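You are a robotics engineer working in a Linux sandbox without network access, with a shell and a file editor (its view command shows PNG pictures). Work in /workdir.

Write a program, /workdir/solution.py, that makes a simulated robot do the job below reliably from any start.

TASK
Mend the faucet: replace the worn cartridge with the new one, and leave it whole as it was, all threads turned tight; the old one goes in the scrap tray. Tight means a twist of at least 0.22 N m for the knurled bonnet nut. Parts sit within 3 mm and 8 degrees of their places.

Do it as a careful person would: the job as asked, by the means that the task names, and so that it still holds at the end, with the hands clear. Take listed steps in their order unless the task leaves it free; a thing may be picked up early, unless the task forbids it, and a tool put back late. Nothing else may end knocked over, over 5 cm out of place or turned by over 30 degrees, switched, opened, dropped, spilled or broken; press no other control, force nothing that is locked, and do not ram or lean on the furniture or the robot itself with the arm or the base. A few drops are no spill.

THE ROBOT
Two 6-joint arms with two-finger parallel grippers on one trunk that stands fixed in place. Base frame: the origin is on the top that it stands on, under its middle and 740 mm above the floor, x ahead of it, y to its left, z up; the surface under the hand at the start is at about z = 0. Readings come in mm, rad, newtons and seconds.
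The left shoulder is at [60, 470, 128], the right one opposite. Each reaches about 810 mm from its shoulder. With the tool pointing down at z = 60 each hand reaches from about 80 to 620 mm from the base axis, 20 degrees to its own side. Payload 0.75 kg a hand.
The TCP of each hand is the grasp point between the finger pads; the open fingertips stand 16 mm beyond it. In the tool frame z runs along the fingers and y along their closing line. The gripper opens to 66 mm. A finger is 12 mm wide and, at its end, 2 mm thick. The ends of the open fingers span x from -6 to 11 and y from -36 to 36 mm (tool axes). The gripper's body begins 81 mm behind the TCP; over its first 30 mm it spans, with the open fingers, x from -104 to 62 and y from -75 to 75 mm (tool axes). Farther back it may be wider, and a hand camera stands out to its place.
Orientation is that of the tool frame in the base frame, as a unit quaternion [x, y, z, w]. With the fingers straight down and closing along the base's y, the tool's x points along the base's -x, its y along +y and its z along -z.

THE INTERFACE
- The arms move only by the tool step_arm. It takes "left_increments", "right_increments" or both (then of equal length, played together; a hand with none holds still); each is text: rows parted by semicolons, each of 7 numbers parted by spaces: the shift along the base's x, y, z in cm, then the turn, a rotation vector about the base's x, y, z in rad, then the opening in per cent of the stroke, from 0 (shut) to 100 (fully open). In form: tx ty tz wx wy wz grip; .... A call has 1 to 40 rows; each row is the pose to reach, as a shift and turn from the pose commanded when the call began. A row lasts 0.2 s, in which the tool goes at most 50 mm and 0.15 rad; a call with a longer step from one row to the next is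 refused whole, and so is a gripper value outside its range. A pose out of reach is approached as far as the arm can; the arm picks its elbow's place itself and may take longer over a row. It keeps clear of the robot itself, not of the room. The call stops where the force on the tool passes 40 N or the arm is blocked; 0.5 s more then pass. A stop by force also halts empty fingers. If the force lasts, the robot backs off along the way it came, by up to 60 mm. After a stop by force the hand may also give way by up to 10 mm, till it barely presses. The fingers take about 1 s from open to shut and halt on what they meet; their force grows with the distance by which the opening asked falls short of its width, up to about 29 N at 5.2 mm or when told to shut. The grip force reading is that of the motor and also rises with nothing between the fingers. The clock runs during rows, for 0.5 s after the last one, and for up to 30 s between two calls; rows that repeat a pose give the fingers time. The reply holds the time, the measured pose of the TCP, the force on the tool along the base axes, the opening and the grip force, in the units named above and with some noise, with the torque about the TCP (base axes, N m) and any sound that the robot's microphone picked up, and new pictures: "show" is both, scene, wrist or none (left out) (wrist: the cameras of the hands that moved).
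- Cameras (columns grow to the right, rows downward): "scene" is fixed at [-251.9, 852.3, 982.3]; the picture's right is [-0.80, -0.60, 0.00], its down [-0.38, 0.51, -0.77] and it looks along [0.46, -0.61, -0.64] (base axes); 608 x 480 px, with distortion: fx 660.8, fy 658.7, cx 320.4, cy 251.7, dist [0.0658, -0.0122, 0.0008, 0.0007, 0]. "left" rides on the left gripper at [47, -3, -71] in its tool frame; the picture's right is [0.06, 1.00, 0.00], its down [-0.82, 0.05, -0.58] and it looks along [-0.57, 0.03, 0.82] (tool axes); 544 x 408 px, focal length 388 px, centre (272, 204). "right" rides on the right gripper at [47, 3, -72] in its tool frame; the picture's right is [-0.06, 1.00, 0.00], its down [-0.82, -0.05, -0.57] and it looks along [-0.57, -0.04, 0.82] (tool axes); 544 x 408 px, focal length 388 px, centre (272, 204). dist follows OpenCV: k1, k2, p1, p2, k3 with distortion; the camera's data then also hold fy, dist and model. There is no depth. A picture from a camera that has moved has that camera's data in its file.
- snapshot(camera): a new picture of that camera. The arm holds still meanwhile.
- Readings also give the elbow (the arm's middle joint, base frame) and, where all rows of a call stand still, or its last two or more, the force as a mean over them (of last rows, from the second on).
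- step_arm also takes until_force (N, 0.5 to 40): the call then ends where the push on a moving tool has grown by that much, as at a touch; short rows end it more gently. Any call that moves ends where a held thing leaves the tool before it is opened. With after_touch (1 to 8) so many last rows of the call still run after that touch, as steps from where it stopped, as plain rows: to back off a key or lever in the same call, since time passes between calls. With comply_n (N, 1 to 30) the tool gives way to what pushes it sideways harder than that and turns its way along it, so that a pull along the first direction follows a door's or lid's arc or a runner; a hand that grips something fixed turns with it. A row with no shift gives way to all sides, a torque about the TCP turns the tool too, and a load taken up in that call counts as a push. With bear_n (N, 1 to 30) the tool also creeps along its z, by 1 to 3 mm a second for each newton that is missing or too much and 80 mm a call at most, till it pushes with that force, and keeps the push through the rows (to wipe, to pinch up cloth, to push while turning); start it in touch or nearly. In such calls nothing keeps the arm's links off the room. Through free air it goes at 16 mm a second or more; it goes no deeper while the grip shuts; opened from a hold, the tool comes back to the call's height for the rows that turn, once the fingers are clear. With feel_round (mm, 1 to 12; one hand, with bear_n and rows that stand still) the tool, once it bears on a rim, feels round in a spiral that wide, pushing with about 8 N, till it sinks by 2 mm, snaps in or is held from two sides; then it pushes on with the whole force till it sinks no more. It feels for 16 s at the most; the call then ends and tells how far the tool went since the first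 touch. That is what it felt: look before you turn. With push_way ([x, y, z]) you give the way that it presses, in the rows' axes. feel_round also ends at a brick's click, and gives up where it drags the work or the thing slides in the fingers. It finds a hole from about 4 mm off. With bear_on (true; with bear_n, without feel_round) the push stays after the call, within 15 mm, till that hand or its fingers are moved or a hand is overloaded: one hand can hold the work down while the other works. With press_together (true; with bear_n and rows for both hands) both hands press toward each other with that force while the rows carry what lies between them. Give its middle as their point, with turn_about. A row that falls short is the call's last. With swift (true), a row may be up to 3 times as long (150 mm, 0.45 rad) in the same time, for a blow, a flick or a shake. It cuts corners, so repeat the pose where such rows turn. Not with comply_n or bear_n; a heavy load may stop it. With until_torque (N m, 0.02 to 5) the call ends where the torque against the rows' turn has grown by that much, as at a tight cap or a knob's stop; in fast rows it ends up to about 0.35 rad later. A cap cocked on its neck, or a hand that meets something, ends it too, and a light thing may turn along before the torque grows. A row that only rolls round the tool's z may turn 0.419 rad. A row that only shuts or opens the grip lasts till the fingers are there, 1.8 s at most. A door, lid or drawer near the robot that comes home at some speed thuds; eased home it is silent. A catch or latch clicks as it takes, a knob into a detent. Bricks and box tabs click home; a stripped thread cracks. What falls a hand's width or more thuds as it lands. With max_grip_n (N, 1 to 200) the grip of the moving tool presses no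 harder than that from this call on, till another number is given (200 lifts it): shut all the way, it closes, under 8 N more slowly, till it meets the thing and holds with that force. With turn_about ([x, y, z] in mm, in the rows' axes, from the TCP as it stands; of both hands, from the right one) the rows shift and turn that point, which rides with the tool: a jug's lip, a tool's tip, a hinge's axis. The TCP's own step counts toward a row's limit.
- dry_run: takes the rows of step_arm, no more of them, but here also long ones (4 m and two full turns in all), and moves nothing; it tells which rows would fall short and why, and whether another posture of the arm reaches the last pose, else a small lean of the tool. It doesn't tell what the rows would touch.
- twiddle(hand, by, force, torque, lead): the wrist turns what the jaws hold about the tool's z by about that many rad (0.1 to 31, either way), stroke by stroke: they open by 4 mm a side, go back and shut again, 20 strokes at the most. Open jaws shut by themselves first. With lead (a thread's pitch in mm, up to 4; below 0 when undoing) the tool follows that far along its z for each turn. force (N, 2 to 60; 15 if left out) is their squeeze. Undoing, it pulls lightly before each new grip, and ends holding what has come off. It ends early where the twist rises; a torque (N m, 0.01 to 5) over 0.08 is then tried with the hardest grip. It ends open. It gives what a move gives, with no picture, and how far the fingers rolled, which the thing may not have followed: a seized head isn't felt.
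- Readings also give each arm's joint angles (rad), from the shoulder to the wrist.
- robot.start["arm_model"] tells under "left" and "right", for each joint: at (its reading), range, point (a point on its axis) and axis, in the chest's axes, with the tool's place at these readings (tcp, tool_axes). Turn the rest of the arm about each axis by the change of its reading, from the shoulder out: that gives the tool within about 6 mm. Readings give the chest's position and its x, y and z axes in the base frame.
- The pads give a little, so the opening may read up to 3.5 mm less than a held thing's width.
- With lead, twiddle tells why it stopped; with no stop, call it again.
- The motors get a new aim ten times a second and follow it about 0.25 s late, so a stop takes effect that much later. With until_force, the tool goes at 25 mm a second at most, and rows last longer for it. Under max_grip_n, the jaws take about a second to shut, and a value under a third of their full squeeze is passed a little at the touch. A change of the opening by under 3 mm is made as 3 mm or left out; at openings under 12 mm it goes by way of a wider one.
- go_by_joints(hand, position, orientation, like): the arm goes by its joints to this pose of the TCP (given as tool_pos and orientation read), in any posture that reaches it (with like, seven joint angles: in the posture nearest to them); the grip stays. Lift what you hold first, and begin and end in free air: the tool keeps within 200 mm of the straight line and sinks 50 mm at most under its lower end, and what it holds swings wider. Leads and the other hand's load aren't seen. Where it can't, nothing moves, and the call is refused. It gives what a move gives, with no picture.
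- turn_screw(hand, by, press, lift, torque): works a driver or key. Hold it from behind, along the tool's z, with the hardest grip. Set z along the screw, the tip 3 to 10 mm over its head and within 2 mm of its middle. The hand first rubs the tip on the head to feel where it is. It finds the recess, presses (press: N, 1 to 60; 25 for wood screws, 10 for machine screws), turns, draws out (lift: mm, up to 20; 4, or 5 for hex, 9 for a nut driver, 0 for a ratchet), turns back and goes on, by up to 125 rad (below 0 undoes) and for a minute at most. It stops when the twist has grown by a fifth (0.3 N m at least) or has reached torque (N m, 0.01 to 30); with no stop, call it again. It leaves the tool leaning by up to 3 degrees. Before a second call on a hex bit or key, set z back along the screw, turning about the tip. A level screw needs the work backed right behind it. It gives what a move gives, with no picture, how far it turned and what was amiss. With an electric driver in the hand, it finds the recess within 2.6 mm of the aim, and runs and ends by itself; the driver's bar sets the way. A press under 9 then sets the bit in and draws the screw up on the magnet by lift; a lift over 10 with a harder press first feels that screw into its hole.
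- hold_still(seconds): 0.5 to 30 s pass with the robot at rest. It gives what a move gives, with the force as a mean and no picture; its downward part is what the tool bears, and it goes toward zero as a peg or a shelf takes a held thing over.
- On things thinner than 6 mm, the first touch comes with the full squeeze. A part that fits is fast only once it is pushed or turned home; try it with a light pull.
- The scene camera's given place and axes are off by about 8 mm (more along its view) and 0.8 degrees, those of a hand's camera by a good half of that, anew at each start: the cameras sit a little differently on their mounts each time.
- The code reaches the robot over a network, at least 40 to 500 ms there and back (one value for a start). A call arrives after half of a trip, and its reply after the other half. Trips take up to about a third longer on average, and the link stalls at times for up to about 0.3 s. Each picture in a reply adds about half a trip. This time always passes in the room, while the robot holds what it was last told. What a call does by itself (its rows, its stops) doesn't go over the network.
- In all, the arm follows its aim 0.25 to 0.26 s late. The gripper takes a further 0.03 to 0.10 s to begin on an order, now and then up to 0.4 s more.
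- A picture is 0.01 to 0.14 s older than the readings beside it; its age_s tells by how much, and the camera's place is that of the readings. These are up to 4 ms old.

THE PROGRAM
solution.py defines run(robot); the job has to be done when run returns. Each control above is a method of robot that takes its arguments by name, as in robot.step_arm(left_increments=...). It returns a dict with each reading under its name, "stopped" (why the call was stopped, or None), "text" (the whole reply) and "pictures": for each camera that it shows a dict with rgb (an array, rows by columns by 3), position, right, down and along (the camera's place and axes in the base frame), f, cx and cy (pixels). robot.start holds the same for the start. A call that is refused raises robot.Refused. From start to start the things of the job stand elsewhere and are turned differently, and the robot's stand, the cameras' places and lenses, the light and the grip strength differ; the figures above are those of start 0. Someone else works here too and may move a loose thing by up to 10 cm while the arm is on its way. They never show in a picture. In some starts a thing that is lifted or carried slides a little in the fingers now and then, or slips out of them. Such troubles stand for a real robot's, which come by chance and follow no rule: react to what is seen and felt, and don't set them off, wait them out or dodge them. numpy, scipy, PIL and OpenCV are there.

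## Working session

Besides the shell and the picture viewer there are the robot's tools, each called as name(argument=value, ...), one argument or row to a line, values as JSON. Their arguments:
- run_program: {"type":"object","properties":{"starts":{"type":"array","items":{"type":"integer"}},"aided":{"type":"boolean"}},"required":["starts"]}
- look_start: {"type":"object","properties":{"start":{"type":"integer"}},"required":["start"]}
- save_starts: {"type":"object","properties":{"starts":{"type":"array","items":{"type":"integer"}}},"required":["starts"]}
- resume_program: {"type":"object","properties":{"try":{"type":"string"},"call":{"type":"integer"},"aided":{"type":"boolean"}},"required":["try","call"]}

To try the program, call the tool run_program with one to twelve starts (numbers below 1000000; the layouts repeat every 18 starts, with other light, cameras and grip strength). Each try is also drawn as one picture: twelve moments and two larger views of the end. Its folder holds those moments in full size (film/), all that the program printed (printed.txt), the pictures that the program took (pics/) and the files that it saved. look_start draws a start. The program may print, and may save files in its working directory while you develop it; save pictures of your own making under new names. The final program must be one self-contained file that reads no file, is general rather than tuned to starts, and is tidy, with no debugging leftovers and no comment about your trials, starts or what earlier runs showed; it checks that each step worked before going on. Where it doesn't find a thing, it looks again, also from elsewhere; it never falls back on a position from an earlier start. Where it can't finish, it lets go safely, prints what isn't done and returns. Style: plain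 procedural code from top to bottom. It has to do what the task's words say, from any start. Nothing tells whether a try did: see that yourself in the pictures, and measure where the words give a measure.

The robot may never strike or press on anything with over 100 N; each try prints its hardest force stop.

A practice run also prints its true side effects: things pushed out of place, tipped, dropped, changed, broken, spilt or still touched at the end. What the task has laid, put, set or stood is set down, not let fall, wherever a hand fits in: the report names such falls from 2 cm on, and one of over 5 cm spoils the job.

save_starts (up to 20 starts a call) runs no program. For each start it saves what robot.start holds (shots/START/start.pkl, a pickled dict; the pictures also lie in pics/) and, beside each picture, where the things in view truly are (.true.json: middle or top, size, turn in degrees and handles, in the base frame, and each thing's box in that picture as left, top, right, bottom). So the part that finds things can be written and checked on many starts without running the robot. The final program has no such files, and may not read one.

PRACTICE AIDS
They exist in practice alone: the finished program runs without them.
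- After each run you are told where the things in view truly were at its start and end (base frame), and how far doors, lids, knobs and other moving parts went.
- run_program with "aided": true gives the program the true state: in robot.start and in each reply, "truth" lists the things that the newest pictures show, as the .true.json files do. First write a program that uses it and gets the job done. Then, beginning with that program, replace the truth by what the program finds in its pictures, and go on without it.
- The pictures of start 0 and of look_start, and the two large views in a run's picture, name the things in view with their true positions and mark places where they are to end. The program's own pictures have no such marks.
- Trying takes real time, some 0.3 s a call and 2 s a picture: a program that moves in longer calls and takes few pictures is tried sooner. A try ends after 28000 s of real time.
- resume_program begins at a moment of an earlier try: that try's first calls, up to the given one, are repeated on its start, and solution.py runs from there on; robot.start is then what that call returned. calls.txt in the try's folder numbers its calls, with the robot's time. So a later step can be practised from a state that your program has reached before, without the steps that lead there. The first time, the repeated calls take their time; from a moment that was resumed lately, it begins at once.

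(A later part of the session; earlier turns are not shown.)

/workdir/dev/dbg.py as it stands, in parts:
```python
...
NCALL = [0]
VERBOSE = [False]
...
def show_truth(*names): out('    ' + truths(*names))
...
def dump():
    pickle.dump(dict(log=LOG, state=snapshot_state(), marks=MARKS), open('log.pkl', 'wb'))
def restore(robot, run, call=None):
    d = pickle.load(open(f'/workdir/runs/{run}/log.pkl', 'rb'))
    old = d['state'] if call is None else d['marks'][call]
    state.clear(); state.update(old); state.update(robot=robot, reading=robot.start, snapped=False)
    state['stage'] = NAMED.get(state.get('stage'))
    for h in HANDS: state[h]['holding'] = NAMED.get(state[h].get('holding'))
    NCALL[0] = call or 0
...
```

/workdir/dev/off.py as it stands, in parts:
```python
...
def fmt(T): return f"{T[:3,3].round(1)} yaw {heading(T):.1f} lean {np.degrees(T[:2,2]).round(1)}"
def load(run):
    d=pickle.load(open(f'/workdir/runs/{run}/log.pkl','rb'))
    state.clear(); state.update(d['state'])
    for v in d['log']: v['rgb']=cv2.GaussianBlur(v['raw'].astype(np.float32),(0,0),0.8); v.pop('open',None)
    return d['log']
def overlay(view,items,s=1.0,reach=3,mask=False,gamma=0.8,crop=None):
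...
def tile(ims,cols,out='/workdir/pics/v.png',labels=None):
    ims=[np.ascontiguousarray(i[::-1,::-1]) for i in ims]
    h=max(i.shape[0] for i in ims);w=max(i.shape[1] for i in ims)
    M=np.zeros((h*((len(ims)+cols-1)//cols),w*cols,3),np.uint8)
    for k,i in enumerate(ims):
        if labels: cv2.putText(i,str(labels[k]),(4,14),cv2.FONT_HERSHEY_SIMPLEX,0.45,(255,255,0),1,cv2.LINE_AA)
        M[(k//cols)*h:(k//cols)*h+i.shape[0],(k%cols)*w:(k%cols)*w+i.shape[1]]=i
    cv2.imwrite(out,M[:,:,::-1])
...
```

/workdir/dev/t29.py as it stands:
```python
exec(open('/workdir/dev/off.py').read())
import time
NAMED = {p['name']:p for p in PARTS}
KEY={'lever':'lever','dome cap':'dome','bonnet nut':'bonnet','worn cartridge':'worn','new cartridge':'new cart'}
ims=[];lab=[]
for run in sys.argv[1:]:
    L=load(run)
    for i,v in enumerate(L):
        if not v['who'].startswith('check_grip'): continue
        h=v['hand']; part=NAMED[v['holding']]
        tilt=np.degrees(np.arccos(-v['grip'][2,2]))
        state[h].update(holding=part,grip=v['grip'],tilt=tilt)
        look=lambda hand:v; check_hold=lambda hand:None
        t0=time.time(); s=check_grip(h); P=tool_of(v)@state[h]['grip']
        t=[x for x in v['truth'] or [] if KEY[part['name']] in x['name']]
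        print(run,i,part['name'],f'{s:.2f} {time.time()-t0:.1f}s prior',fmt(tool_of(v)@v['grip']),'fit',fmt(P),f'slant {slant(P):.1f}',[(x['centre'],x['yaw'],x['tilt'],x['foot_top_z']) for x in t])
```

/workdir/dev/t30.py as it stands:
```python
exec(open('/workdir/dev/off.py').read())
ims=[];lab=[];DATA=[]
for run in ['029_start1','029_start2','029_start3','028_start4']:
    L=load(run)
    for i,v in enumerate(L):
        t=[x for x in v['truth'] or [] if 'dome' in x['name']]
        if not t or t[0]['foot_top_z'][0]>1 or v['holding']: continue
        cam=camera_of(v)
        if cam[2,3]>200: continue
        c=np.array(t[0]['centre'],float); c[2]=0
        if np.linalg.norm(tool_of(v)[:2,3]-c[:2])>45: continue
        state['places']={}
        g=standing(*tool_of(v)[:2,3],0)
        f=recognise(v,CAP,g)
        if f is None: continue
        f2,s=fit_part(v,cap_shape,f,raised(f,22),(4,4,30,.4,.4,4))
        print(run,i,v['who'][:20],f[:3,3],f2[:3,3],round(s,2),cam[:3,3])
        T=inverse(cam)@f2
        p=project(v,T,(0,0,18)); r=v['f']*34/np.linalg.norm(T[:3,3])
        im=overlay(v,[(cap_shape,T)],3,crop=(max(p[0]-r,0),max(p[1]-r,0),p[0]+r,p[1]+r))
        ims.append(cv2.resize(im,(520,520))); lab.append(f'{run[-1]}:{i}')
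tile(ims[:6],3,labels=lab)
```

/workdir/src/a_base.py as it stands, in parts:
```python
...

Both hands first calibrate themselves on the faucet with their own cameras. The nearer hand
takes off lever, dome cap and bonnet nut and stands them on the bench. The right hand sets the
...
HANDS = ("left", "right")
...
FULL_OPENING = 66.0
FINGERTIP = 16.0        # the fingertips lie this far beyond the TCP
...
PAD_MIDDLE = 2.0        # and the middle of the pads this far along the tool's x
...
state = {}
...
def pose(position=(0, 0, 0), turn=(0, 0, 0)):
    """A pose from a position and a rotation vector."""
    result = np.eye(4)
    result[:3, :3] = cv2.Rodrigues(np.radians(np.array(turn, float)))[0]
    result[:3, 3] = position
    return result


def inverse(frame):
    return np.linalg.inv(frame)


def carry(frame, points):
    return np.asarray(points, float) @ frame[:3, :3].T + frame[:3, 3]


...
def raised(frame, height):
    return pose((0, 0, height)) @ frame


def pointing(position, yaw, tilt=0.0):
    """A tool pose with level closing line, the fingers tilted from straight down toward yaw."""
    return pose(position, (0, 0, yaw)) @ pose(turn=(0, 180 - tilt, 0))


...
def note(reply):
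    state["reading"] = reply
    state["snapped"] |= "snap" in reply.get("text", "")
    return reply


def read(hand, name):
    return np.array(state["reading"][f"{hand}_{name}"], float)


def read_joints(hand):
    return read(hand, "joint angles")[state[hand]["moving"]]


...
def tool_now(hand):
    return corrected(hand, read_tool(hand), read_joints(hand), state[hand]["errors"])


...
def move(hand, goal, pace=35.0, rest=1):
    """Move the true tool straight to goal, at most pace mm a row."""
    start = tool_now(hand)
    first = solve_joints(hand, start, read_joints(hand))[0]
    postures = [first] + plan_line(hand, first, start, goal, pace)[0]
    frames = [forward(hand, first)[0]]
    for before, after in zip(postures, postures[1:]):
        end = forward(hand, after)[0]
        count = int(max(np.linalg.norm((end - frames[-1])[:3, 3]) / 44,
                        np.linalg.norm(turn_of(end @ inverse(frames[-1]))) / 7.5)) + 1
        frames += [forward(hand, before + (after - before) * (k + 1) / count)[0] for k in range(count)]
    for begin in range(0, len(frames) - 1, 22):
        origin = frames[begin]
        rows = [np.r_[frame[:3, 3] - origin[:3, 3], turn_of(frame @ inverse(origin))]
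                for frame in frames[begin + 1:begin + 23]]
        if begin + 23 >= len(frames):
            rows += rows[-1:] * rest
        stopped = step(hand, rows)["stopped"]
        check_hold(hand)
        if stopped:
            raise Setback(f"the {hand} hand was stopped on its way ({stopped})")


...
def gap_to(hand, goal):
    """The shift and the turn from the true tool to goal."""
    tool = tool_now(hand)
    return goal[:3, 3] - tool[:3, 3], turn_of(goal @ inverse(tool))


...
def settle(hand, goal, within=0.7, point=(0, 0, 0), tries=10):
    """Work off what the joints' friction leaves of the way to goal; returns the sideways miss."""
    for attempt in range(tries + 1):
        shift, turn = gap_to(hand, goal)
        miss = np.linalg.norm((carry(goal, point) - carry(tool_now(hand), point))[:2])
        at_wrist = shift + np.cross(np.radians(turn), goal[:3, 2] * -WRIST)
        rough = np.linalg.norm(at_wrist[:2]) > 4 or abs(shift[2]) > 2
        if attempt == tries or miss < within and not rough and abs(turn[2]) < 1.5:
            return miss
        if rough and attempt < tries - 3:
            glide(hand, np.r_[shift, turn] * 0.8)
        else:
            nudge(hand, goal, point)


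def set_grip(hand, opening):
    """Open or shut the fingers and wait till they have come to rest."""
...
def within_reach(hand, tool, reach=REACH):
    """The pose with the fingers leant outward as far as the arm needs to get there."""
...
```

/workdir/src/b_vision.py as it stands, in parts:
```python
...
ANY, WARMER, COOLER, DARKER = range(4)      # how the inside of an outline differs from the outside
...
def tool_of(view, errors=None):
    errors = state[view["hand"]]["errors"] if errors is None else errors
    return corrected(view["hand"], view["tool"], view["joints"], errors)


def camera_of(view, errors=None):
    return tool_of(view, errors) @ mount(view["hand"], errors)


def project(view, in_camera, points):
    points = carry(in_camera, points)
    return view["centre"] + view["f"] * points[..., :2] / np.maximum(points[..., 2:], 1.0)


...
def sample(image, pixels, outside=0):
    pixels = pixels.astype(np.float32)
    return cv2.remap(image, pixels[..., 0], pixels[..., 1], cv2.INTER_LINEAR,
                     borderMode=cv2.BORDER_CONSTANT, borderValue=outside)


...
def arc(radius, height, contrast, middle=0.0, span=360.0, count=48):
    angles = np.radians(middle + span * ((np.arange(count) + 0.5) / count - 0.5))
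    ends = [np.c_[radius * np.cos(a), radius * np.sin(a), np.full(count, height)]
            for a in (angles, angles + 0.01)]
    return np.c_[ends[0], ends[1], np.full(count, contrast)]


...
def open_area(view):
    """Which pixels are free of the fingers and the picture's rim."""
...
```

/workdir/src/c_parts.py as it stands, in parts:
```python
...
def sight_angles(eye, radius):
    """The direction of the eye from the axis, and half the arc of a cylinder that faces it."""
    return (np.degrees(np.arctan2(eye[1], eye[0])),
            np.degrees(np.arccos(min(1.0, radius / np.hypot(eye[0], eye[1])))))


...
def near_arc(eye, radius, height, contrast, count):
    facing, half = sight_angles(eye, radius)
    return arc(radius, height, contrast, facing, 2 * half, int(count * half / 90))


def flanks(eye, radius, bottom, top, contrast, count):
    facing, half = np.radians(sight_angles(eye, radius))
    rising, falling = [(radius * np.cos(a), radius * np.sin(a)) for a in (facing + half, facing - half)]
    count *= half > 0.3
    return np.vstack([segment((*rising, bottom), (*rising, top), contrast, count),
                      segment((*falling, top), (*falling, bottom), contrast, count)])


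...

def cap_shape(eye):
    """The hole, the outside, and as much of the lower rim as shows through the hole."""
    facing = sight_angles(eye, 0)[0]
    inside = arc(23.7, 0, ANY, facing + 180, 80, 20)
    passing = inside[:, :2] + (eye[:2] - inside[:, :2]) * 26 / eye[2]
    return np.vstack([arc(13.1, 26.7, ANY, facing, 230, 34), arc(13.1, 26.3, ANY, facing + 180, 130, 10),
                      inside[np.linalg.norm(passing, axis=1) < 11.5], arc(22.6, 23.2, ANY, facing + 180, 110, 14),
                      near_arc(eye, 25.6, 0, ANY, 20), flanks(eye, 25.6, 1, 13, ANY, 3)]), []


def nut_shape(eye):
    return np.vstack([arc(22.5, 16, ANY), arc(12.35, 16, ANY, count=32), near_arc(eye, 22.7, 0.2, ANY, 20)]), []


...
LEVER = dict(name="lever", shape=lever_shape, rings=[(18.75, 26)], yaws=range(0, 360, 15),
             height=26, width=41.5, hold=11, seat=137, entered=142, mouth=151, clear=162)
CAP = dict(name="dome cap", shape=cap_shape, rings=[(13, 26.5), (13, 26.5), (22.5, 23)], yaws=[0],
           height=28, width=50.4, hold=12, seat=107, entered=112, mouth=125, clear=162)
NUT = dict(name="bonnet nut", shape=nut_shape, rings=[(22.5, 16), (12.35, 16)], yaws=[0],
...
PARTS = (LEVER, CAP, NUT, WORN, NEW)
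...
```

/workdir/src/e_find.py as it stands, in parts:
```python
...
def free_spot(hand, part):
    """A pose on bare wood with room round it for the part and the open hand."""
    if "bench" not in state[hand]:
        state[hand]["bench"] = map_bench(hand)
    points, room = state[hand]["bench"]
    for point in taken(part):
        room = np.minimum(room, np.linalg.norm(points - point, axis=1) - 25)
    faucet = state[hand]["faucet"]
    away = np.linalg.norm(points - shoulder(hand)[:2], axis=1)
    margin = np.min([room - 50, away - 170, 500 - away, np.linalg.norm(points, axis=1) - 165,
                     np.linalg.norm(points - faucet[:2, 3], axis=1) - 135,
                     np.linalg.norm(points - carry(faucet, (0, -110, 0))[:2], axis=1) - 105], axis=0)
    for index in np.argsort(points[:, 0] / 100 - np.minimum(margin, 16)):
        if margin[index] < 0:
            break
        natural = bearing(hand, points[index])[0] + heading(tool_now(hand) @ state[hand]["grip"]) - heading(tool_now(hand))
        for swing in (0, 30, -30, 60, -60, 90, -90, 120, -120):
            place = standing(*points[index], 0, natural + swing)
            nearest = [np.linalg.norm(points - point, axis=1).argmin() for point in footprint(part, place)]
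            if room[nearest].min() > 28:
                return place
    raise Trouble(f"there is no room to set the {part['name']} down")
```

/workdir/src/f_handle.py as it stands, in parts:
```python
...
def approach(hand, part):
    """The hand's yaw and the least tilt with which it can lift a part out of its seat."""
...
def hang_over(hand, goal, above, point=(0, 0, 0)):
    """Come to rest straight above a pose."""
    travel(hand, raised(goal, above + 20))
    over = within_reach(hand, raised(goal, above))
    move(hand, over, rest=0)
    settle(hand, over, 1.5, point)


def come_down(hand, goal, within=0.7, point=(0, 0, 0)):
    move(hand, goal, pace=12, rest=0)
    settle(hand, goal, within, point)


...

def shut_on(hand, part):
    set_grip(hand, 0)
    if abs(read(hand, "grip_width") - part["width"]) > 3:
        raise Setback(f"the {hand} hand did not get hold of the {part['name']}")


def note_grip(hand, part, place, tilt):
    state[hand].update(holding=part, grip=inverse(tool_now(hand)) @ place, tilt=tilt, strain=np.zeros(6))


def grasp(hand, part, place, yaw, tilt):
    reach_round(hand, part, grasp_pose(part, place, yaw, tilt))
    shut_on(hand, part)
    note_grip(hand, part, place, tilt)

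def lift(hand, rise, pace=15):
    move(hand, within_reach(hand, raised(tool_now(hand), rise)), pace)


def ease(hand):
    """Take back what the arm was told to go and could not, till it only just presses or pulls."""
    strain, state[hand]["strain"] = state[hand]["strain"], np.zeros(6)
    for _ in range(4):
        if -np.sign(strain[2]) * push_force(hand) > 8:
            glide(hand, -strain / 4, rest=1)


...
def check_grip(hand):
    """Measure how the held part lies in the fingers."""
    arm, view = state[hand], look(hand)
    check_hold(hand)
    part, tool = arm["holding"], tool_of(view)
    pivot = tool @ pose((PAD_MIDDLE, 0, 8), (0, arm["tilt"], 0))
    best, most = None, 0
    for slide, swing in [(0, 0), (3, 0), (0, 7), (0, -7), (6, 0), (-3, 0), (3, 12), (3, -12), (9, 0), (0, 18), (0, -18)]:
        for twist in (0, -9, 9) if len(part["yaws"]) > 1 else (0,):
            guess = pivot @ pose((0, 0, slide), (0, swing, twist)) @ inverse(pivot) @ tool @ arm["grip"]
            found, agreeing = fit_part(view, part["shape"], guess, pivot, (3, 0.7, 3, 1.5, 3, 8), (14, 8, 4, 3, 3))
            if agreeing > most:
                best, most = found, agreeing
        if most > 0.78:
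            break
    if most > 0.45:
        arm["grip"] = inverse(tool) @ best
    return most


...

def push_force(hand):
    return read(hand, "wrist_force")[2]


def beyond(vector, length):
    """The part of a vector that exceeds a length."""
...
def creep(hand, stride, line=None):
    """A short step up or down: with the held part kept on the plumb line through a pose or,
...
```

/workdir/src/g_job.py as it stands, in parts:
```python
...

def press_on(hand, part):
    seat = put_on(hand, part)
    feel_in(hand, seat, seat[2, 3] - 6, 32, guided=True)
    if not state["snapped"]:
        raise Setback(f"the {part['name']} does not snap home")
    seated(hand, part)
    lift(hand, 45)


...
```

View /workdir/pics/v.png

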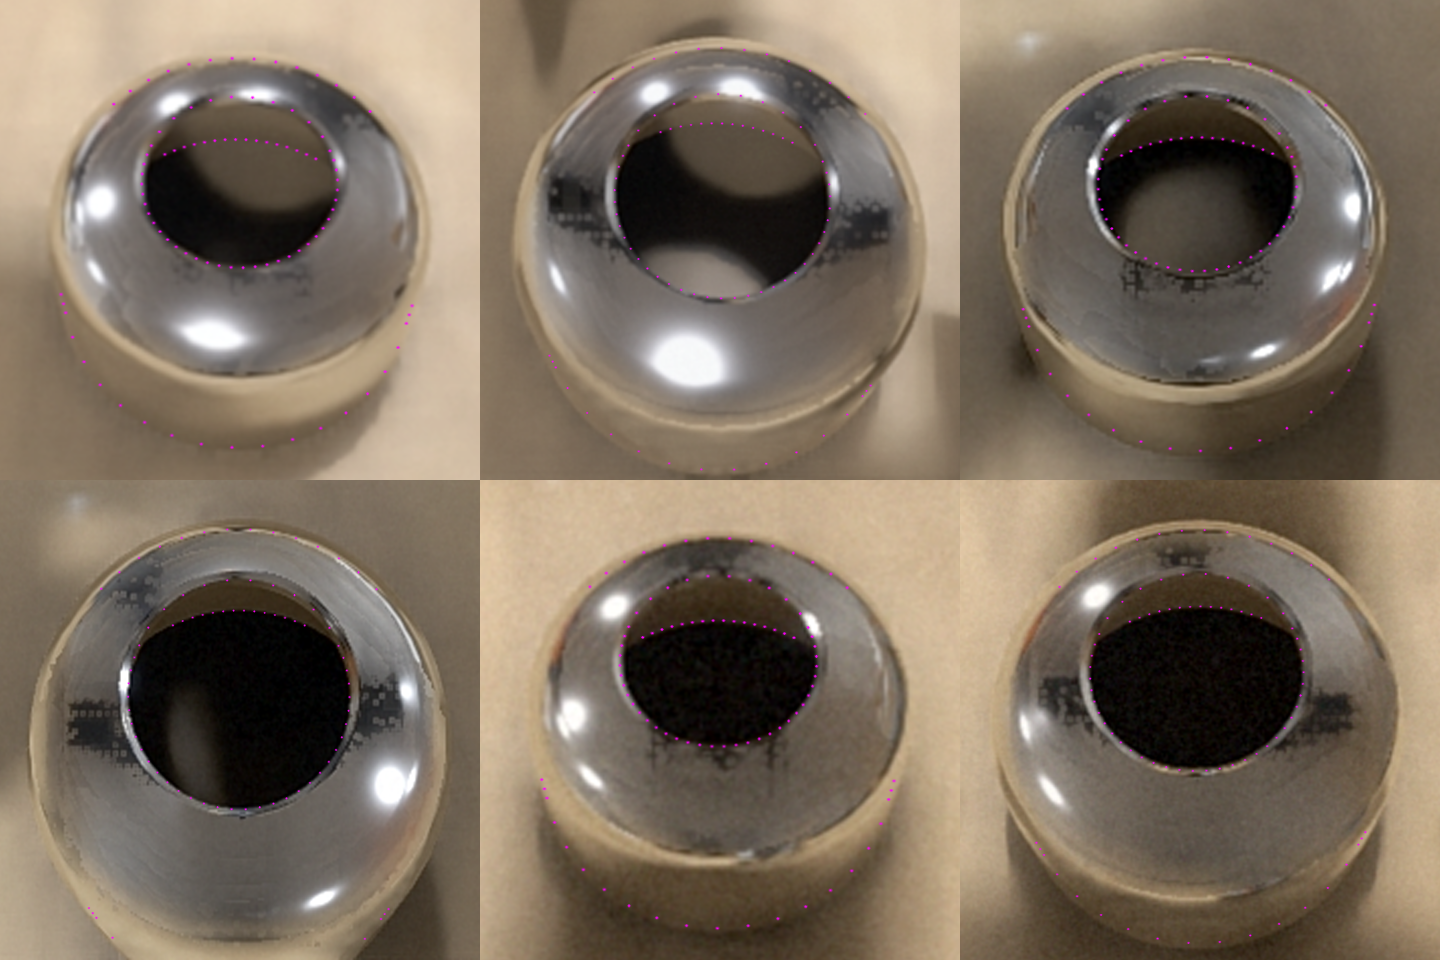

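```bash
cd /workdir; python3 dev/t29.py 029_start1 029_start2 029_start3 028_start4 | grep dome | sed 's/prior.*fit/fit/' | cut -c1-190
python3 - <<'E'
import re
s=open('src/c_parts.py').read()
old=s[s.index('def cap_shape'):s.index('def nut_shape')]
new='''def cap_shape(eye):
    """The hole, the outside, and as much of the lower rim as shows through the hole."""
    facing = sight_angles(eye, 0)[0]
    inside = arc(23.6, 0, ANY, facing + 180, 80, 20)
    passing = inside[:, :2] + (eye[:2] - inside[:, :2]) * 27.7 / eye[2]
    return np.vstack([arc(12.57, 27.7, ANY, count=44), inside[np.linalg.norm(passing, axis=1) < 11.3],
                      arc(22.6, 23.2, ANY, facing + 180, 110, 14),
                      near_arc(eye, 25.6, 0, ANY, 20), flanks(eye, 25.6, 1, 13, ANY, 3)]), []


'''
s=s.replace(old,new).replace("rings=[(13, 26.5), (13, 26.5), (22.5, 23)]","rings=[(12.6, 27.7), (12.6, 27.7), (22.5, 23)]")
open('src/c_parts.py','w').write(s)
E
echo; python3 dev/t29.py 029_start1 029_start2 029_start3 028_start4 | grep dome | sed 's/prior.*fit/fit/' | cut -c1-190; python3 dev/t30.py | cut -c1-100
```

```text
029_start1 25 dome cap 0.82 0.0s fit [ 73.3 169.   65.1] yaw -135.6 lean [ 0.3 -0.6] slant 0.7 [([67.0, 170.0, 76.0], -136.0, 1, [61.0, 91.0])]
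029_start1 74 dome cap 0.45 0.4s fit [330.   39.  170.3] yaw -107.1 lean [-0.1  0. ] slant 0.1 [([326.0, 44.0, 189.0], -106.0, 1, [175.0, 204.0])]
029_start1 75 dome cap 0.40 0.3s fit [ 75.5 174.3  64.6] yaw -140.5 lean [-0.2  0.9] slant 1.0 [([72.0, 178.0, 87.0], -132.0, 5, [70.0, 103.0])]
029_start1 79 dome cap 0.83 0.2s fit [328.7  40.5 169.9] yaw -109.8 lean [-0.5  1. ] slant 1.2 [([321.0, 44.0, 183.0], -103.0, 2, [168.0, 198.0])]
029_start2 26 dome cap 0.79 0.0s fit [  75.  -167.1   65.2] yaw -121.4 lean [ 0.9 -0.7] slant 1.1 [([79.0, -176.0, 77.0], -124.0, 2, [62.0, 92.0])]
029_start2 52 dome cap 0.84 0.0s fit [291.9 -50.4 180.6] yaw -148.5 lean [-0.1  0.9] slant 0.9 [([298.0, -63.0, 193.0], -151.0, 1, [178.0, 207.0])]
029_start2 53 dome cap 0.56 0.3s fit [  74.8 -172.9   67.7] yaw -123.5 lean [-1.3 -0.5] slant 1.4 [([78.0, -181.0, 84.0], -119.0, 6, [67.0, 102.0])]
029_start2 57 dome cap 0.81 0.0s fit [294.5 -50.3 175.9] yaw -139.7 lean [-0.6  0.1] slant 0.6 [([300.0, -63.0, 188.0], -143.0, 2, [173.0, 203.0])]
029_start3 23 dome cap 0.89 0.0s fit [  7.4 185.8  65.5] yaw 179.2 lean [ 0.7 -0.7] slant 1.0 [([9.0, 188.0, 79.0], 177.0, 1, [64.0, 94.0])]
029_start3 51 dome cap 0.80 0.0s fit [374.1  70.4 165.3] yaw -137.4 lean [ 0.7 -1.7] slant 1.8 [([379.0, 83.0, 177.0], -140.0, 0, [163.0, 192.0])]
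028_start4 25 dome cap 0.83 0.0s fit [304.   81.5 180.4] yaw -56.1 lean [ 0.1 -0.9] slant 0.9 [([303.0, 77.0, 192.0], -67.0, 0, [178.0, 207.0])]

029_start1 25 dome cap 0.91 0.0s fit [ 73.2 168.6  64.3] yaw -134.8 lean [-0.2  0.9] slant 0.9 [([67.0, 170.0, 76.0], -136.0, 1, [61.0, 91.0])]
029_start1 74 dome cap 0.48 0.4s fit [332.8  38.  172.7] yaw -111.1 lean [-4.7  0.6] slant 4.7 [([326.0, 44.0, 189.0], -106.0, 1, [175.0, 204.0])]
029_start1 75 dome cap 0.91 0.2s fit [ 77.9 175.7  75.1] yaw -155.3 lean [3.8 3.9] slant 5.5 [([72.0, 178.0, 87.0], -132.0, 5, [70.0, 103.0])]
029_start1 79 dome cap 0.93 0.0s fit [328.3  41.3 170.6] yaw -105.8 lean [-0.8  1.4] slant 1.7 [([321.0, 44.0, 183.0], -103.0, 2, [168.0, 198.0])]
029_start2 26 dome cap 0.84 0.0s fit [  74.9 -167.    64.7] yaw -122.6 lean [ 0.1 -1.8] slant 1.8 [([79.0, -176.0, 77.0], -124.0, 2, [62.0, 92.0])]
029_start2 52 dome cap 0.91 0.0s fit [292.1 -50.3 180. ] yaw -149.3 lean [-0.3 -0.6] slant 0.7 [([298.0, -63.0, 193.0], -151.0, 1, [178.0, 207.0])]
029_start2 53 dome cap 0.59 0.4s fit [  74.7 -174.3   70.9] yaw -124.8 lean [-0.6  2.3] slant 2.4 [([78.0, -181.0, 84.0], -119.0, 6, [67.0, 102.0])]
029_start2 57 dome cap 0.90 0.0s fit [294.6 -50.3 175.5] yaw -138.6 lean [-0.7 -1.4] slant 1.5 [([300.0, -63.0, 188.0], -143.0, 2, [173.0, 203.0])]
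029_start3 23 dome cap 0.89 0.0s fit [  7.2 185.4  64.5] yaw 177.5 lean [0.3 0.7] slant 0.8 [([9.0, 188.0, 79.0], 177.0, 1, [64.0, 94.0])]
029_start3 51 dome cap 0.88 0.1s fit [374.2  70.2 164.7] yaw -134.6 lean [ 0.3 -0. ] slant 0.3 [([379.0, 83.0, 177.0], -140.0, 0, [163.0, 192.0])]
028_start4 25 dome cap 0.92 0.0s fit [304.2  81.4 179.8] yaw -55.7 lean [-0.2  0.7] slant 0.7 [([303.0, 77.0, 192.0], -67.0, 0, [178.0, 207.0])]
029_start1 72 look_at<locate<pick_ [ 75.28 164.23   1.84] [ 75.28 162.72  -0.53] 0.65 [ 69.34 240.17
029_start1 73 reach_round<grasp<pi [ 75.47 163.64   1.31] [ 75.58 164.06   1.96] 0.8 [ 74.19 204.56 
029_start1 77 look_at<locate<pick_ [ 73.25 168.98   0.35] [ 73.21 168.44  -0.5 ] 0.68 [ 69.93 244.85
029_start1 78 reach_round<grasp<pi [ 73.57 169.1    0.85] [ 73.58 169.11   0.9 ] 0.73 [ 72.21 209.36
029_start2 50 look_at<locate<pick_ [  73.84 -164.63    1.64] [  73.83 -164.68    1.69] 0.76 [  67.83
029_start2 51 reach_round<grasp<pi [  74.25 -163.59    0.58] [  74.27 -163.67    0.59] 0.9 [  70.52 
029_start2 55 look_at<locate<pick_ [  73.78 -167.79    1.7 ] [  73.76 -167.77    1.67] 0.81 [  67.23
029_start2 56 reach_round<grasp<pi [  73.79 -166.77    0.4 ] [  73.78 -166.83    0.41] 0.87 [  71.56
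029_start3 49 look_at<locate<pick_ [  4.18 184.22  -0.76] [  4.18 184.34  -0.83] 0.84 [ 14.33 259.47
029_start3 50 reach_round<grasp<pi [  4.38 184.07  -0.41] [  4.42 184.38  -0.4 ] 0.89 [  8.86 226.96
028_start4 18 look_at<locate<pick_ [ 79.99 180.19   1.33] [ 80.01 180.09   1.13] 0.79 [ 69.43 253.42
028_start4 22 look_at<locate<pick_ [150.32 217.27   2.24] [150.34 217.42   2.38] 0.84 [141.58 290.57
028_start4 23 look_at<locate<pick_ [150.26 217.2    1.93] [150.24 217.25   2.09] 0.72 [122.63 283.17
028_start4 24 reach_round<grasp<pi [150.65 217.31   1.91] [150.67 217.33   1.98] 0.82 [132.33 254.57
```

```bash
cd /workdir; cat > dev/t32.py <<'E'
exec(open('/workdir/dev/off.py').read())
NAMED = {p['name']:p for p in PARTS}
ims=[];lab=[]
for a in sys.argv[1:]:
    run,i=a.split(':'); L=load(run); v=L[int(i)]
    h=v['hand']; part=NAMED[v['holding']]
    state[h].update(holding=part,grip=v['grip'],tilt=np.degrees(np.arccos(-v['grip'][2,2])))
    look=lambda hand:v; check_hold=lambda hand:None
    s=check_grip(h); P=tool_of(v)@state[h]['grip']
    print(a,s,fmt(pose(turn=(0,180,0))@v['grip']),'->',fmt(pose(turn=(0,180,0))@state[h]['grip']),fmt(tool_of(v)))
    ims.append(overlay(v,[(part['shape'],inverse(camera_of(v))@P)],1.4)); lab.append(a)
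tile(ims,2,labels=lab)
E
python3 dev/t32.py 029_start1:74 029_start2:53 029_start1:75 029_start2:52
```

```text
029_start1:74 0.4842105263157895 [ -5.8  -3.4 -22.1] yaw -49.0 lean [ 1.9 -1.1] -> [ -3.3  -1.6 -19.8] yaw -53.2 lean [-1.  -4.6] [335.9  36.7 192.6] yaw -58.1 lean [ 0.2 -2.2]
029_start2:53 0.5894736842105263 [ -3.8  -0.  -14. ] yaw 150.8 lean [1.4 0.6] -> [-6.   0.1 -6.9] yaw 148.5 lean [4.2 1.2] [  75.3 -168.6   77.9] yaw 86.7 lean [-0.3  2. ]
029_start1:75 0.9139784946236559 [ -3.6  -1.6 -20.1] yaw -54.0 lean [-2.5 -5.5] -> [-5.2 -0.1 -9.4] yaw -68.9 lean [-5.2 -1.3] [ 79.2 170.3  84.3] yaw -86.6 lean [-5.4  1.2]
029_start2:52 0.9148936170212766 [ -1.   -0.3 -18.9] yaw 149.8 lean [-0.2  0.1] -> [ -3.7  -0.1 -14.6] yaw 149.9 lean [-0.   0.1] [293.7 -47.1 194.6] yaw 60.7 lean [0.3 0.6]
```

View /workdir/pics/v.png

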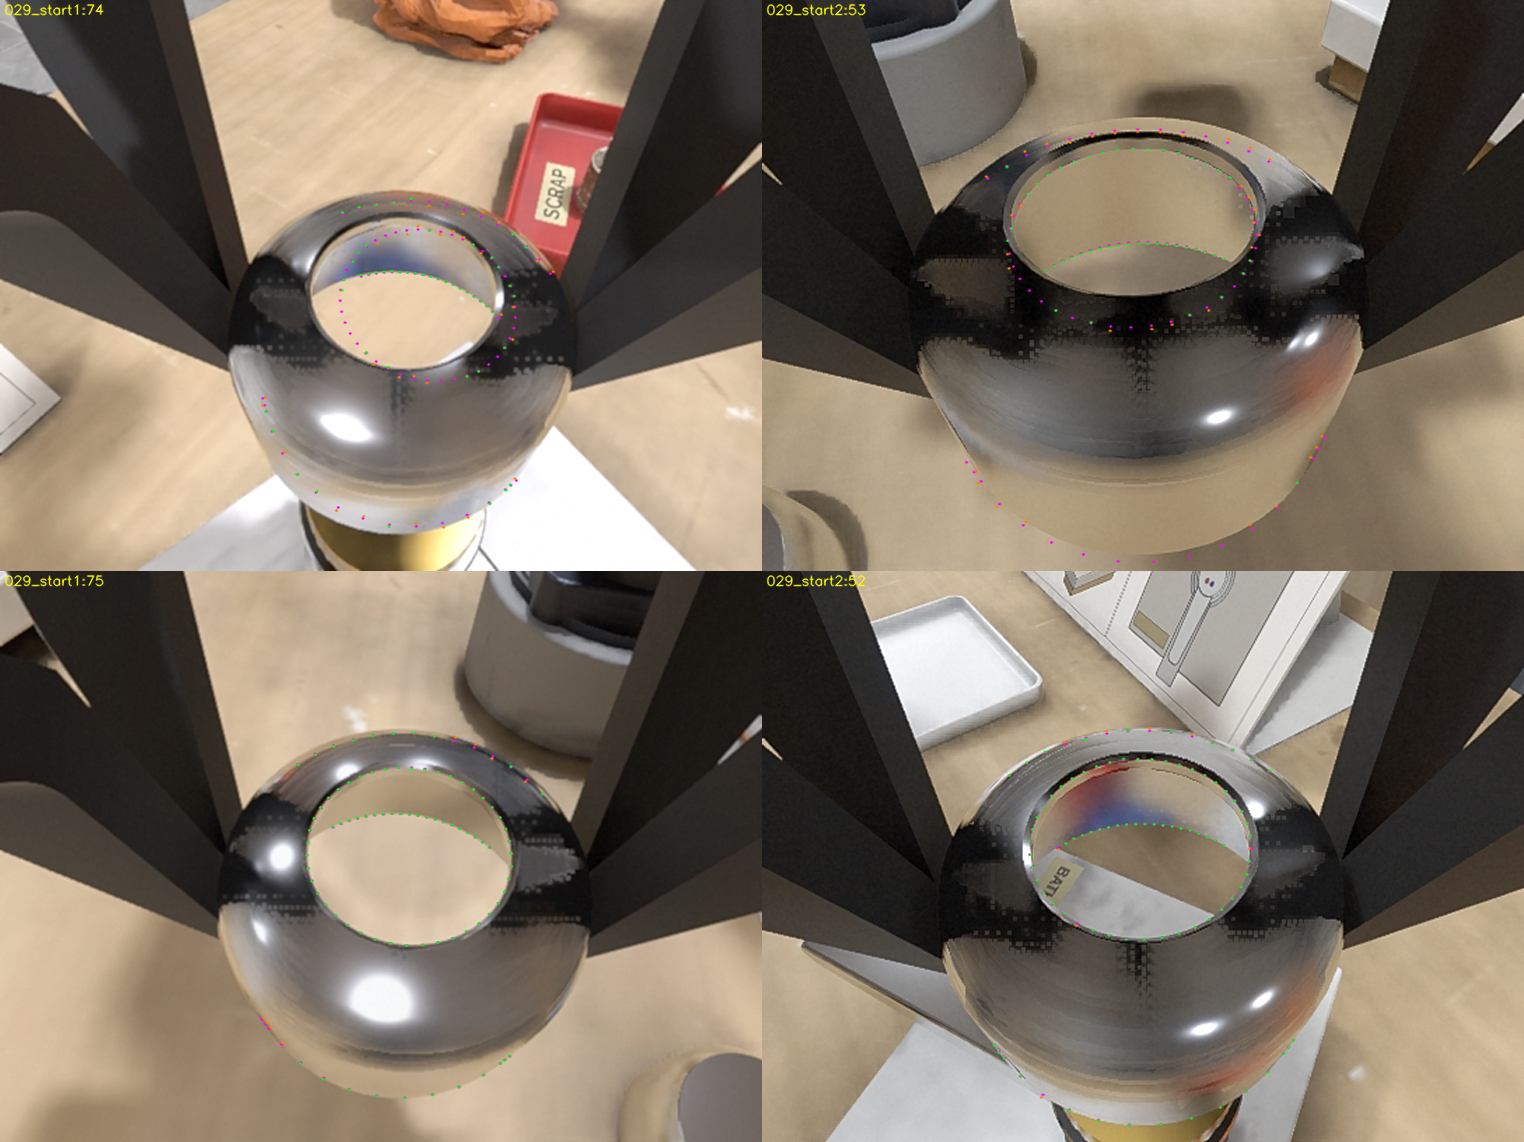

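```bash
cd /workdir; cat > dev/t33.py <<'E'
exec(open('/workdir/dev/off.py').read())
ims=[];lab=[]
for run in sys.argv[1:]:
    L=load(run)
    xs,ys=np.arange(500,-200,-2.),np.arange(520,-520,-2.)
    G=np.stack([*np.meshgrid(xs,ys,indexing='ij'),np.zeros((len(xs),len(ys)))],-1)
    M=np.zeros(G.shape,np.float32)
    for v in L:
        if not any(k in v['who'] for k in ('survey','calibrate')): continue
        px=project(v,inverse(camera_of(v)),G); ok=sample(open_area(v),px)>0
        M[ok]=sample(v['raw'].astype(np.float32),px)[ok]
    im=M.astype(np.uint8)
    for h in HANDS:
        if 'bench' in state[h]:
            P,R=state[h]['bench']
            for p,r in zip(P,R):
                if r>=50: cv2.circle(im,(int((520-p[1])/2),int((500-p[0])/2)),0,(0,0,255) if r<80 else (0,255,0))
    for x in range(-100,500,100): cv2.line(im,(0,(500-x)//2),(8,(500-x)//2),(255,255,0)); cv2.putText(im,str(x),(10,(500-x)//2),0,.35,(255,255,0))
    ims.append(im[::-1,::-1]); lab.append(run)
tile(ims,2,labels=lab)
E
python3 dev/t33.py 029_start1 029_start2 029_start3 026_start0
```

```text
(no output)
```

View /workdir/pics/v.png

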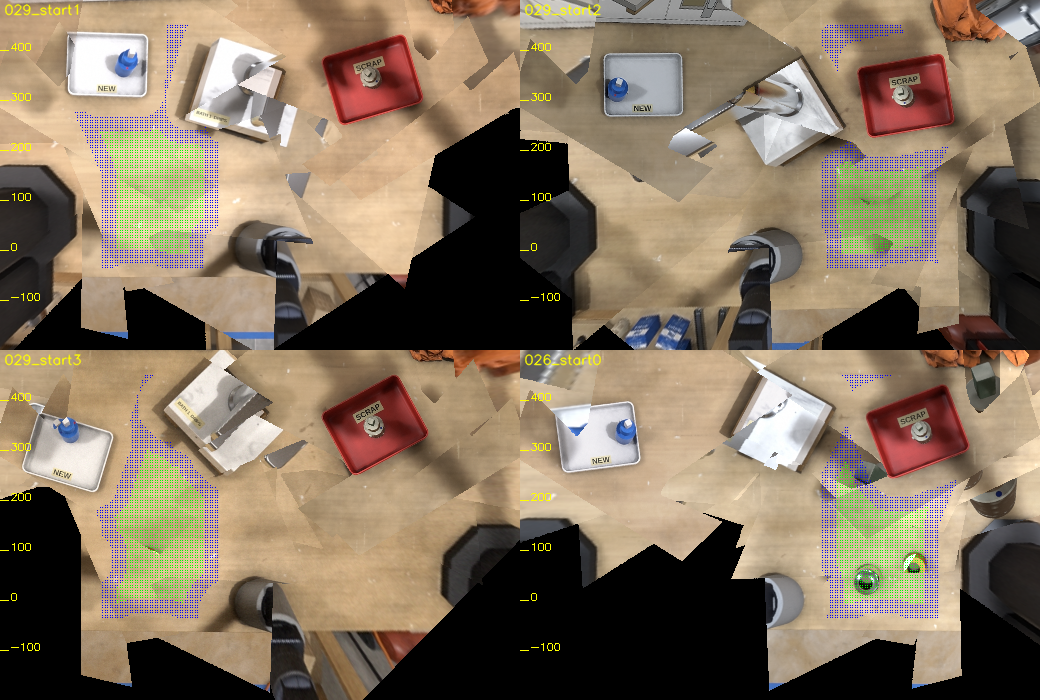

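```bash
cd /workdir; cp -r src src_old3; python3 - <<'E'
def sub(f,a,b):
    s=open(f).read(); assert s.count(a)==1,(f,a,s.count(a)); open(f,'w').write(s.replace(a,b))
A,C,D,E_,F,G=['src/'+n for n in 'a_base.py c_parts.py d_calib.py e_find.py f_handle.py g_job.py'.split()]
sub(A,'''    state["snapped"] |= "snap" in reply.get("text", "")
''','''    snap, pop = [reply["text"].rfind(sound) for sound in ("snap", "pop")]
    if snap != pop:
        state["snapped"] = snap > pop
''')
sub(A,'''def read_joints(hand):''','''def push_force(hand):
    return read(hand, "wrist_force")[2]


def read_joints(hand):''')
sub(F,'''def push_force(hand):
    return read(hand, "wrist_force")[2]


''','')
sub(A,'''        shift, turn = gap_to(hand, goal)
        miss =''','''        shift, turn = gap_to(hand, goal)
        shift[2] *= push_force(hand) < 9
        miss =''')
sub(A,'''    """Move the true tool straight to goal, at most pace mm a row."""
    start = tool_now(hand)
''','''    """Move the true tool straight to goal, at most pace mm a row and gently with a part in hand."""
    start = tool_now(hand)
    pace = min(pace, 14) if state[hand]["holding"] else pace
''')
sub(C,"hold=46","hold=48")
sub(F,'''def shut_on(hand, part):
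    set_grip(hand, 0)
''','''def shut_on(hand, part):
    """Shut the fingers on a part; where they meet something wider below it, again a little higher."""
    set_grip(hand, 0)
    if read(hand, "grip_width") > part["width"] + 3:
        higher = raised(tool_now(hand), 3)
        set_grip(hand, FULL_OPENING)
        lift(hand, 15)
        come_down(hand, higher)
        set_grip(hand, 0)
''')
sub(F,'''def note_grip(hand, part, place, tilt):
    state[hand].update(holding=part, grip=inverse(tool_now(hand)) @ place, tilt=tilt, strain=np.zeros(6))
''','''def note_grip(hand, part, place, tilt):
    """Note how a part taken at place lies in the hand; the fingers set it straight between them."""
    grip = inverse(tool_now(hand)) @ place
    middle = carry(grip, (0, 0, part["hold"]))
    askew = np.degrees(np.arctan2(grip[1, 2], -grip[2, 2]))
    grip = pose(middle * (1, 0, 1), (-askew, 0, 0)) @ pose(-middle) @ grip
    state[hand].update(holding=part, grip=grip, tilt=tilt, strain=np.zeros(6))
''')
sub(F,'''    for slide, swing in [(0, 0), (3, 0), (0, 7), (0, -7), (6, 0), (-3, 0), (3, 12), (3, -12), (9, 0), (0, 18), (0, -18)]:
''','''    for slide, swing in sorted(product(range(-12, 13, 3), range(-18, 19, 6)), key=lambda s: np.hypot(s[0], s[1] / 2)):
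''')
sub(F,"if most > 0.45:","if most > 0.58:")
sub(E_,'''    margin = np.min([room - 50, away - 170, 500 - away, np.linalg.norm(points, axis=1) - 165,
''','''    margin = np.min([room - 50, away - 170, 500 - away, np.linalg.norm(points, axis=1) - 165, points[:, 0],
''')
sub(E_,'''    for index in np.argsort(points[:, 0] / 100 - np.minimum(margin, 16)):
        if margin[index] < 0:
            break
''','''    for index in np.argsort(np.abs(points[:, 0] - 160) / 4 - np.minimum(margin, 12)):
        if margin[index] < 0:
            continue
''')
sub(G,'''def press_on(hand, part):
''','''def press_home(hand, part, seat):
    """Press a part that sits loose in its seat down with the fingertips, till it snaps."""
    yaw, tilt = approach(hand, part)
    top = pointing(carry(seat, (0, 0, part["height"])), yaw, tilt) @ pose((-PAD_MIDDLE, 0, -FINGERTIP))
    move(hand, within_reach(hand, raised(top, 30)))
    set_grip(hand, part["tips"])
    hang_over(hand, top, 15, (0, 0, FINGERTIP))
    come_down(hand, raised(top, 6), 1, (0, 0, FINGERTIP))
    state[hand]["strain"] = np.zeros(6)
    for _ in range(30):
        if state["snapped"] or np.linalg.norm(read(hand, "wrist_force")) > 35 or gap_to(hand, top)[0][2] > 8:
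            break
        creep(hand, -2.5)
    ease(hand)
    lift(hand, 40)
    set_grip(hand, FULL_OPENING)


def press_on(hand, part):
''')
sub(C,"mouth=151, clear=162)","mouth=151, clear=162, tips=16)")
sub(C,"mouth=125, clear=162)","mouth=125, clear=162, tips=30)")
E
cat > dev/r1.py <<'E'
def run(robot):
    restore(robot, '029_start1'); NCALL[0]=792
    VERBOSE[0]=False
    h='left'; state[h]['parked']=False
    try:
        look(h); show_truth('lever','dome')
        press_home(h, LEVER, raised(state[h]['faucet'], LEVER['seat']))
        look(h); show_truth('lever','dome')
    finally: dump()
E
./mk.sh r1; sed -n '790,796p' runs/029_start1/calls.txt | cut -c1-100
```

```text
790 1098.0 s step_arm
791 1099.6 s step_arm
792 1101.2 s step_arm
793 1104.6 s step_arm
```

resume_program(
  try="029_start1",
  call=792,
  aided=true,
)

```text
start 1: the program ran to its end; ended at 1134 s after 28 calls; force stops 0; side effects: none; picture: runs/030_start1/film.png
truly, at the start (base frame, mm): faucet middle [290.0, 57.0, 59.0], turned -106.0 degrees; new cartridge middle [355.0, 275.0, 37.0], turned -6.0 degrees; chrome dome cap middle [324.0, 47.0, 121.0], turned -106.0 degrees; chrome lever handle middle [287.0, 57.0, 150.0], turned -106.0 degrees; scrap tray top [328.0, -228.0, 4.0], turned -73.0 degrees; scrap tray middle [328.0, -228.0, 15.0], turned -73.0 degrees; white parts tray middle [359.0, 308.0, 8.0], turned -92.0 degrees; faucet leaflet middle [587.0, 289.0, 133.0], turned -88.0 degrees
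truly, at the end (base frame, mm): faucet middle [289.0, 54.0, 59.0], turned -107.0 degrees; chrome dome cap middle [323.0, 44.0, 121.0], turned -107.0 degrees; chrome lever handle middle [288.0, 57.0, 150.0], turned -111.0 degrees; worn cartridge middle [330.0, -225.0, 37.0], turned -126.0 degrees; scrap tray top [328.0, -228.0, 4.0], turned -73.0 degrees; white parts tray middle [359.0, 308.0, 8.0], turned -92.0 degrees; scrap tray middle [328.0, -228.0, 15.0], turned -73.0 degrees; faucet leaflet middle [587.0, 289.0, 133.0], turned -88.0 degrees; orange crew t-shirt middle [557.0, -418.0, 44.0], its own corners (two of the hem, then the upper outer ends) [[463.0, -425.0, 3.0], [567.0, -399.0, 2.0], [476.0, -546.0, 12.0], [488.0, -358.0, 1.0]], the middle of its top edge [667.0, -449.0, 5.0], 12% lying open
    chrome dome cap [323.0, 44.0, 121.0] yaw -107.0 tilt 0 z [107.0, 135.0]; chrome lever handle [287.0, 57.0, 144.0] yaw -111.0 tilt 17 z [114.0, 173.0]
#814 creep<press_home<run<_run_module_as_ heard: snap
    chrome dome cap [323.0, 44.0, 121.0] yaw -107.0 tilt 0 z [107.0, 135.0]; chrome lever handle [288.0, 57.0, 150.0] yaw -111.0 tilt 0 z [137.0, 163.0]
```

```bash
cd /workdir; grep -v "^   look" runs/030_start1/trace.txt | cut -c1-200
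```

```text
#793 look<look<run<_run_modul l t=1102.2 p=[328.3  43.8 198.9] yaw=-19.4 z=[ 1.  -1.5] F=[-4.5, 7.7, -3.0] T=[-0.01, -0.08, 0.03] w=65.9 
**     chrome dome cap [323.0, 44.0, 121.0] yaw -107.0 tilt 0 z [107.0, 135.0]; chrome lever handle [287.0, 57.0, 144.0] yaw -111.0 tilt 17 z [114.0, 173.0]
#794 move<press_home<run<_run l t=1103.3 p=[330.5  39.8 209.4] yaw=-17.8 z=[ 0.2 -0.2] F=[-6.5, 9.4, -3.1] T=[-0.05, 0.0, -0.08] w=65.9 
#795 set_grip<press_home<run< l t=1105.1 p=[331.6  39.4 209.5] yaw=-17.6 z=[0.3 0.2] F=[-2.8, 5.4, -2.7] T=[-0.07, -0.02, 0.01] w=15.5 
#796 move<travel<hang_over<pr l t=1106.1 p=[330.2  40.4 212.2] yaw=-17.5 z=[0.1 0.3] F=[-3.0, 6.1, -3.9] T=[-0.02, -0.05, -0.09] w=15.5 
#797 move<hang_over<press_hom l t=1107.2 p=[331.3  38.3 189.8] yaw=-17.4 z=[-0.5  0.3] F=[5.7, -9.8, 2.3] T=[0.1, -0.04, -0.03] w=15.5 
#798 settle<hang_over<press_h l t=1108.0 p=[331.1  40.1 193.8] yaw=-17.4 z=[-0.1 -0. ] F=[6.2, -9.4, 2.4] T=[-0.03, 0.01, 0.02] w=15.5 
#799 move<come_down<press_hom l t=1108.8 p=[330.6  41.7 187. ] yaw=-17.4 z=[-0.1  0.1] F=[5.9, -10.4, 2.2] T=[0.06, 0.08, 0.06] w=15.5 
#800 creep<press_home<run<_ru l t=1110.0 p=[331.   41.2 186.8] yaw=-17.5 z=[ 0. -0.] F=[2.9, -5.6, 1.3] T=[0.04, 0.08, 0.02] w=15.5 
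#801 creep<press_home<run<_ru l t=1111.2 p=[331.7  40.8 184.5] yaw=-17.5 z=[ 0.1 -0.2] F=[4.2, -7.3, 1.5] T=[0.02, 0.08, 0.07] w=15.5 
#802 creep<press_home<run<_ru l t=1112.3 p=[331.7  40.2 184. ] yaw=-17.5 z=[ 0.2 -0.3] F=[3.0, -5.5, 2.3] T=[0.06, 0.07, 0.03] w=15.5 
#803 creep<press_home<run<_ru l t=1113.5 p=[332.1  39.7 183.8] yaw=-17.5 z=[ 0.3 -0.5] F=[3.2, -5.8, 2.3] T=[0.04, 0.07, 0.03] w=15.5 
#804 creep<press_home<run<_ru l t=1114.7 p=[332.6  39.4 181.1] yaw=-17.5 z=[ 0.4 -0.5] F=[2.8, -3.8, 2.4] T=[0.06, 0.06, 0.07] w=15.5 
#805 creep<press_home<run<_ru l t=1115.9 p=[332.7  39.4 181. ] yaw=-17.5 z=[ 0.5 -0.7] F=[2.5, -7.2, 7.3] T=[0.09, 0.07, 0.01] w=15.5 
#806 creep<press_home<run<_ru l t=1117.1 p=[332.7  39.3 181. ] yaw=-17.5 z=[ 0.5 -0.9] F=[2.2, -5.5, 9.2] T=[0.18, 0.07, 0.05] w=15.5 
#807 creep<press_home<run<_ru l t=1118.3 p=[332.7  39.3 181.1] yaw=-17.5 z=[ 0.7 -1.1] F=[2.1, -4.5, 11.0] T=[0.19, 0.08, 0.02] w=15.8 
#808 creep<press_home<run<_ru l t=1119.5 p=[332.6  39.3 181.1] yaw=-17.5 z=[ 0.9 -1.3] F=[1.2, -3.0, 10.9] T=[0.19, 0.11, 0.06] w=15.8 
#809 creep<press_home<run<_ru l t=1120.7 p=[332.6  39.4 181.2] yaw=-17.5 z=[ 1.1 -1.7] F=[1.1, -2.6, 13.7] T=[0.22, 0.12, 0.05] w=15.8 
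#810 creep<press_home<run<_ru l t=1121.9 p=[332.5  39.4 181.2] yaw=-17.5 z=[ 1.2 -1.8] F=[0.3, -2.0, 14.6] T=[0.26, 0.14, 0.05] w=15.8 
#811 creep<press_home<run<_ru l t=1123.1 p=[332.4  39.7 180.9] yaw=-17.5 z=[ 1.2 -1.9] F=[0.1, 0.1, 15.8] T=[0.23, 0.15, 0.01] w=16.0 
#812 creep<press_home<run<_ru l t=1124.3 p=[332.2  39.9 180.3] yaw=-17.5 z=[ 1.4 -2.2] F=[-1.2, -0.1, 16.3] T=[0.27, 0.18, 0.02] w=16.0 
#813 creep<press_home<run<_ru l t=1125.5 p=[332.2  39.9 180.3] yaw=-17.5 z=[ 1.5 -2.3] F=[-0.3, 1.4, 18.4] T=[0.3, 0.22, 0.03] w=16.0 
#814 creep<press_home<run<_ru l t=1126.7 p=[332.   39.9 180.3] yaw=-17.5 z=[ 1.6 -2.7] F=[-1.6, 2.4, 19.9] T=[0.35, 0.2, 0.02] w=16.0 heard: snap
#815 ease<press_home<run<_run l t=1127.7 p=[332.   39.9 180.4] yaw=-17.5 z=[ 1.8 -2.8] F=[0.6, -1.2, 15.5] T=[0.25, 0.17, -0.1] w=15.8 
#816 ease<press_home<run<_run l t=1128.7 p=[332.1  40.1 180.4] yaw=-17.5 z=[ 1.9 -2.9] F=[2.2, -4.7, 10.7] T=[0.12, 0.13, 0.07] w=15.5 
#817 ease<press_home<run<_run l t=1129.6 p=[332.   40.1 180.3] yaw=-17.5 z=[ 1.9 -2.9] F=[1.6, -3.6, 3.6] T=[-0.03, 0.04, 0.04] w=15.3 
#818 move<lift<press_home<run l t=1131.0 p=[331.2  44.  219.9] yaw=-17.4 z=[ 1.8 -2.7] F=[-5.3, 8.7, -4.6] T=[-0.02, -0.05, -0.01] w=15.5 
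#819 set_grip<press_home<run< l t=1132.8 p=[331.5  43.7 219.5] yaw=-17.5 z=[ 1.6 -2.5] F=[-5.5, 7.6, -4.1] T=[-0.06, 0.02, 0.02] w=65.7 
#820 look<look<run<_run_modul l t=1133.8 p=[331.6  43.7 219.6] yaw=-17.5 z=[ 1.7 -2.5] F=[-5.6, 7.4, -3.7] T=[-0.07, 0.01, 0.04] w=65.7 
**     chrome dome cap [323.0, 44.0, 121.0] yaw -107.0 tilt 0 z [107.0, 135.0]; chrome lever handle [288.0, 57.0, 150.0] yaw -111.0 tilt 0 z [137.0, 163.0]
```

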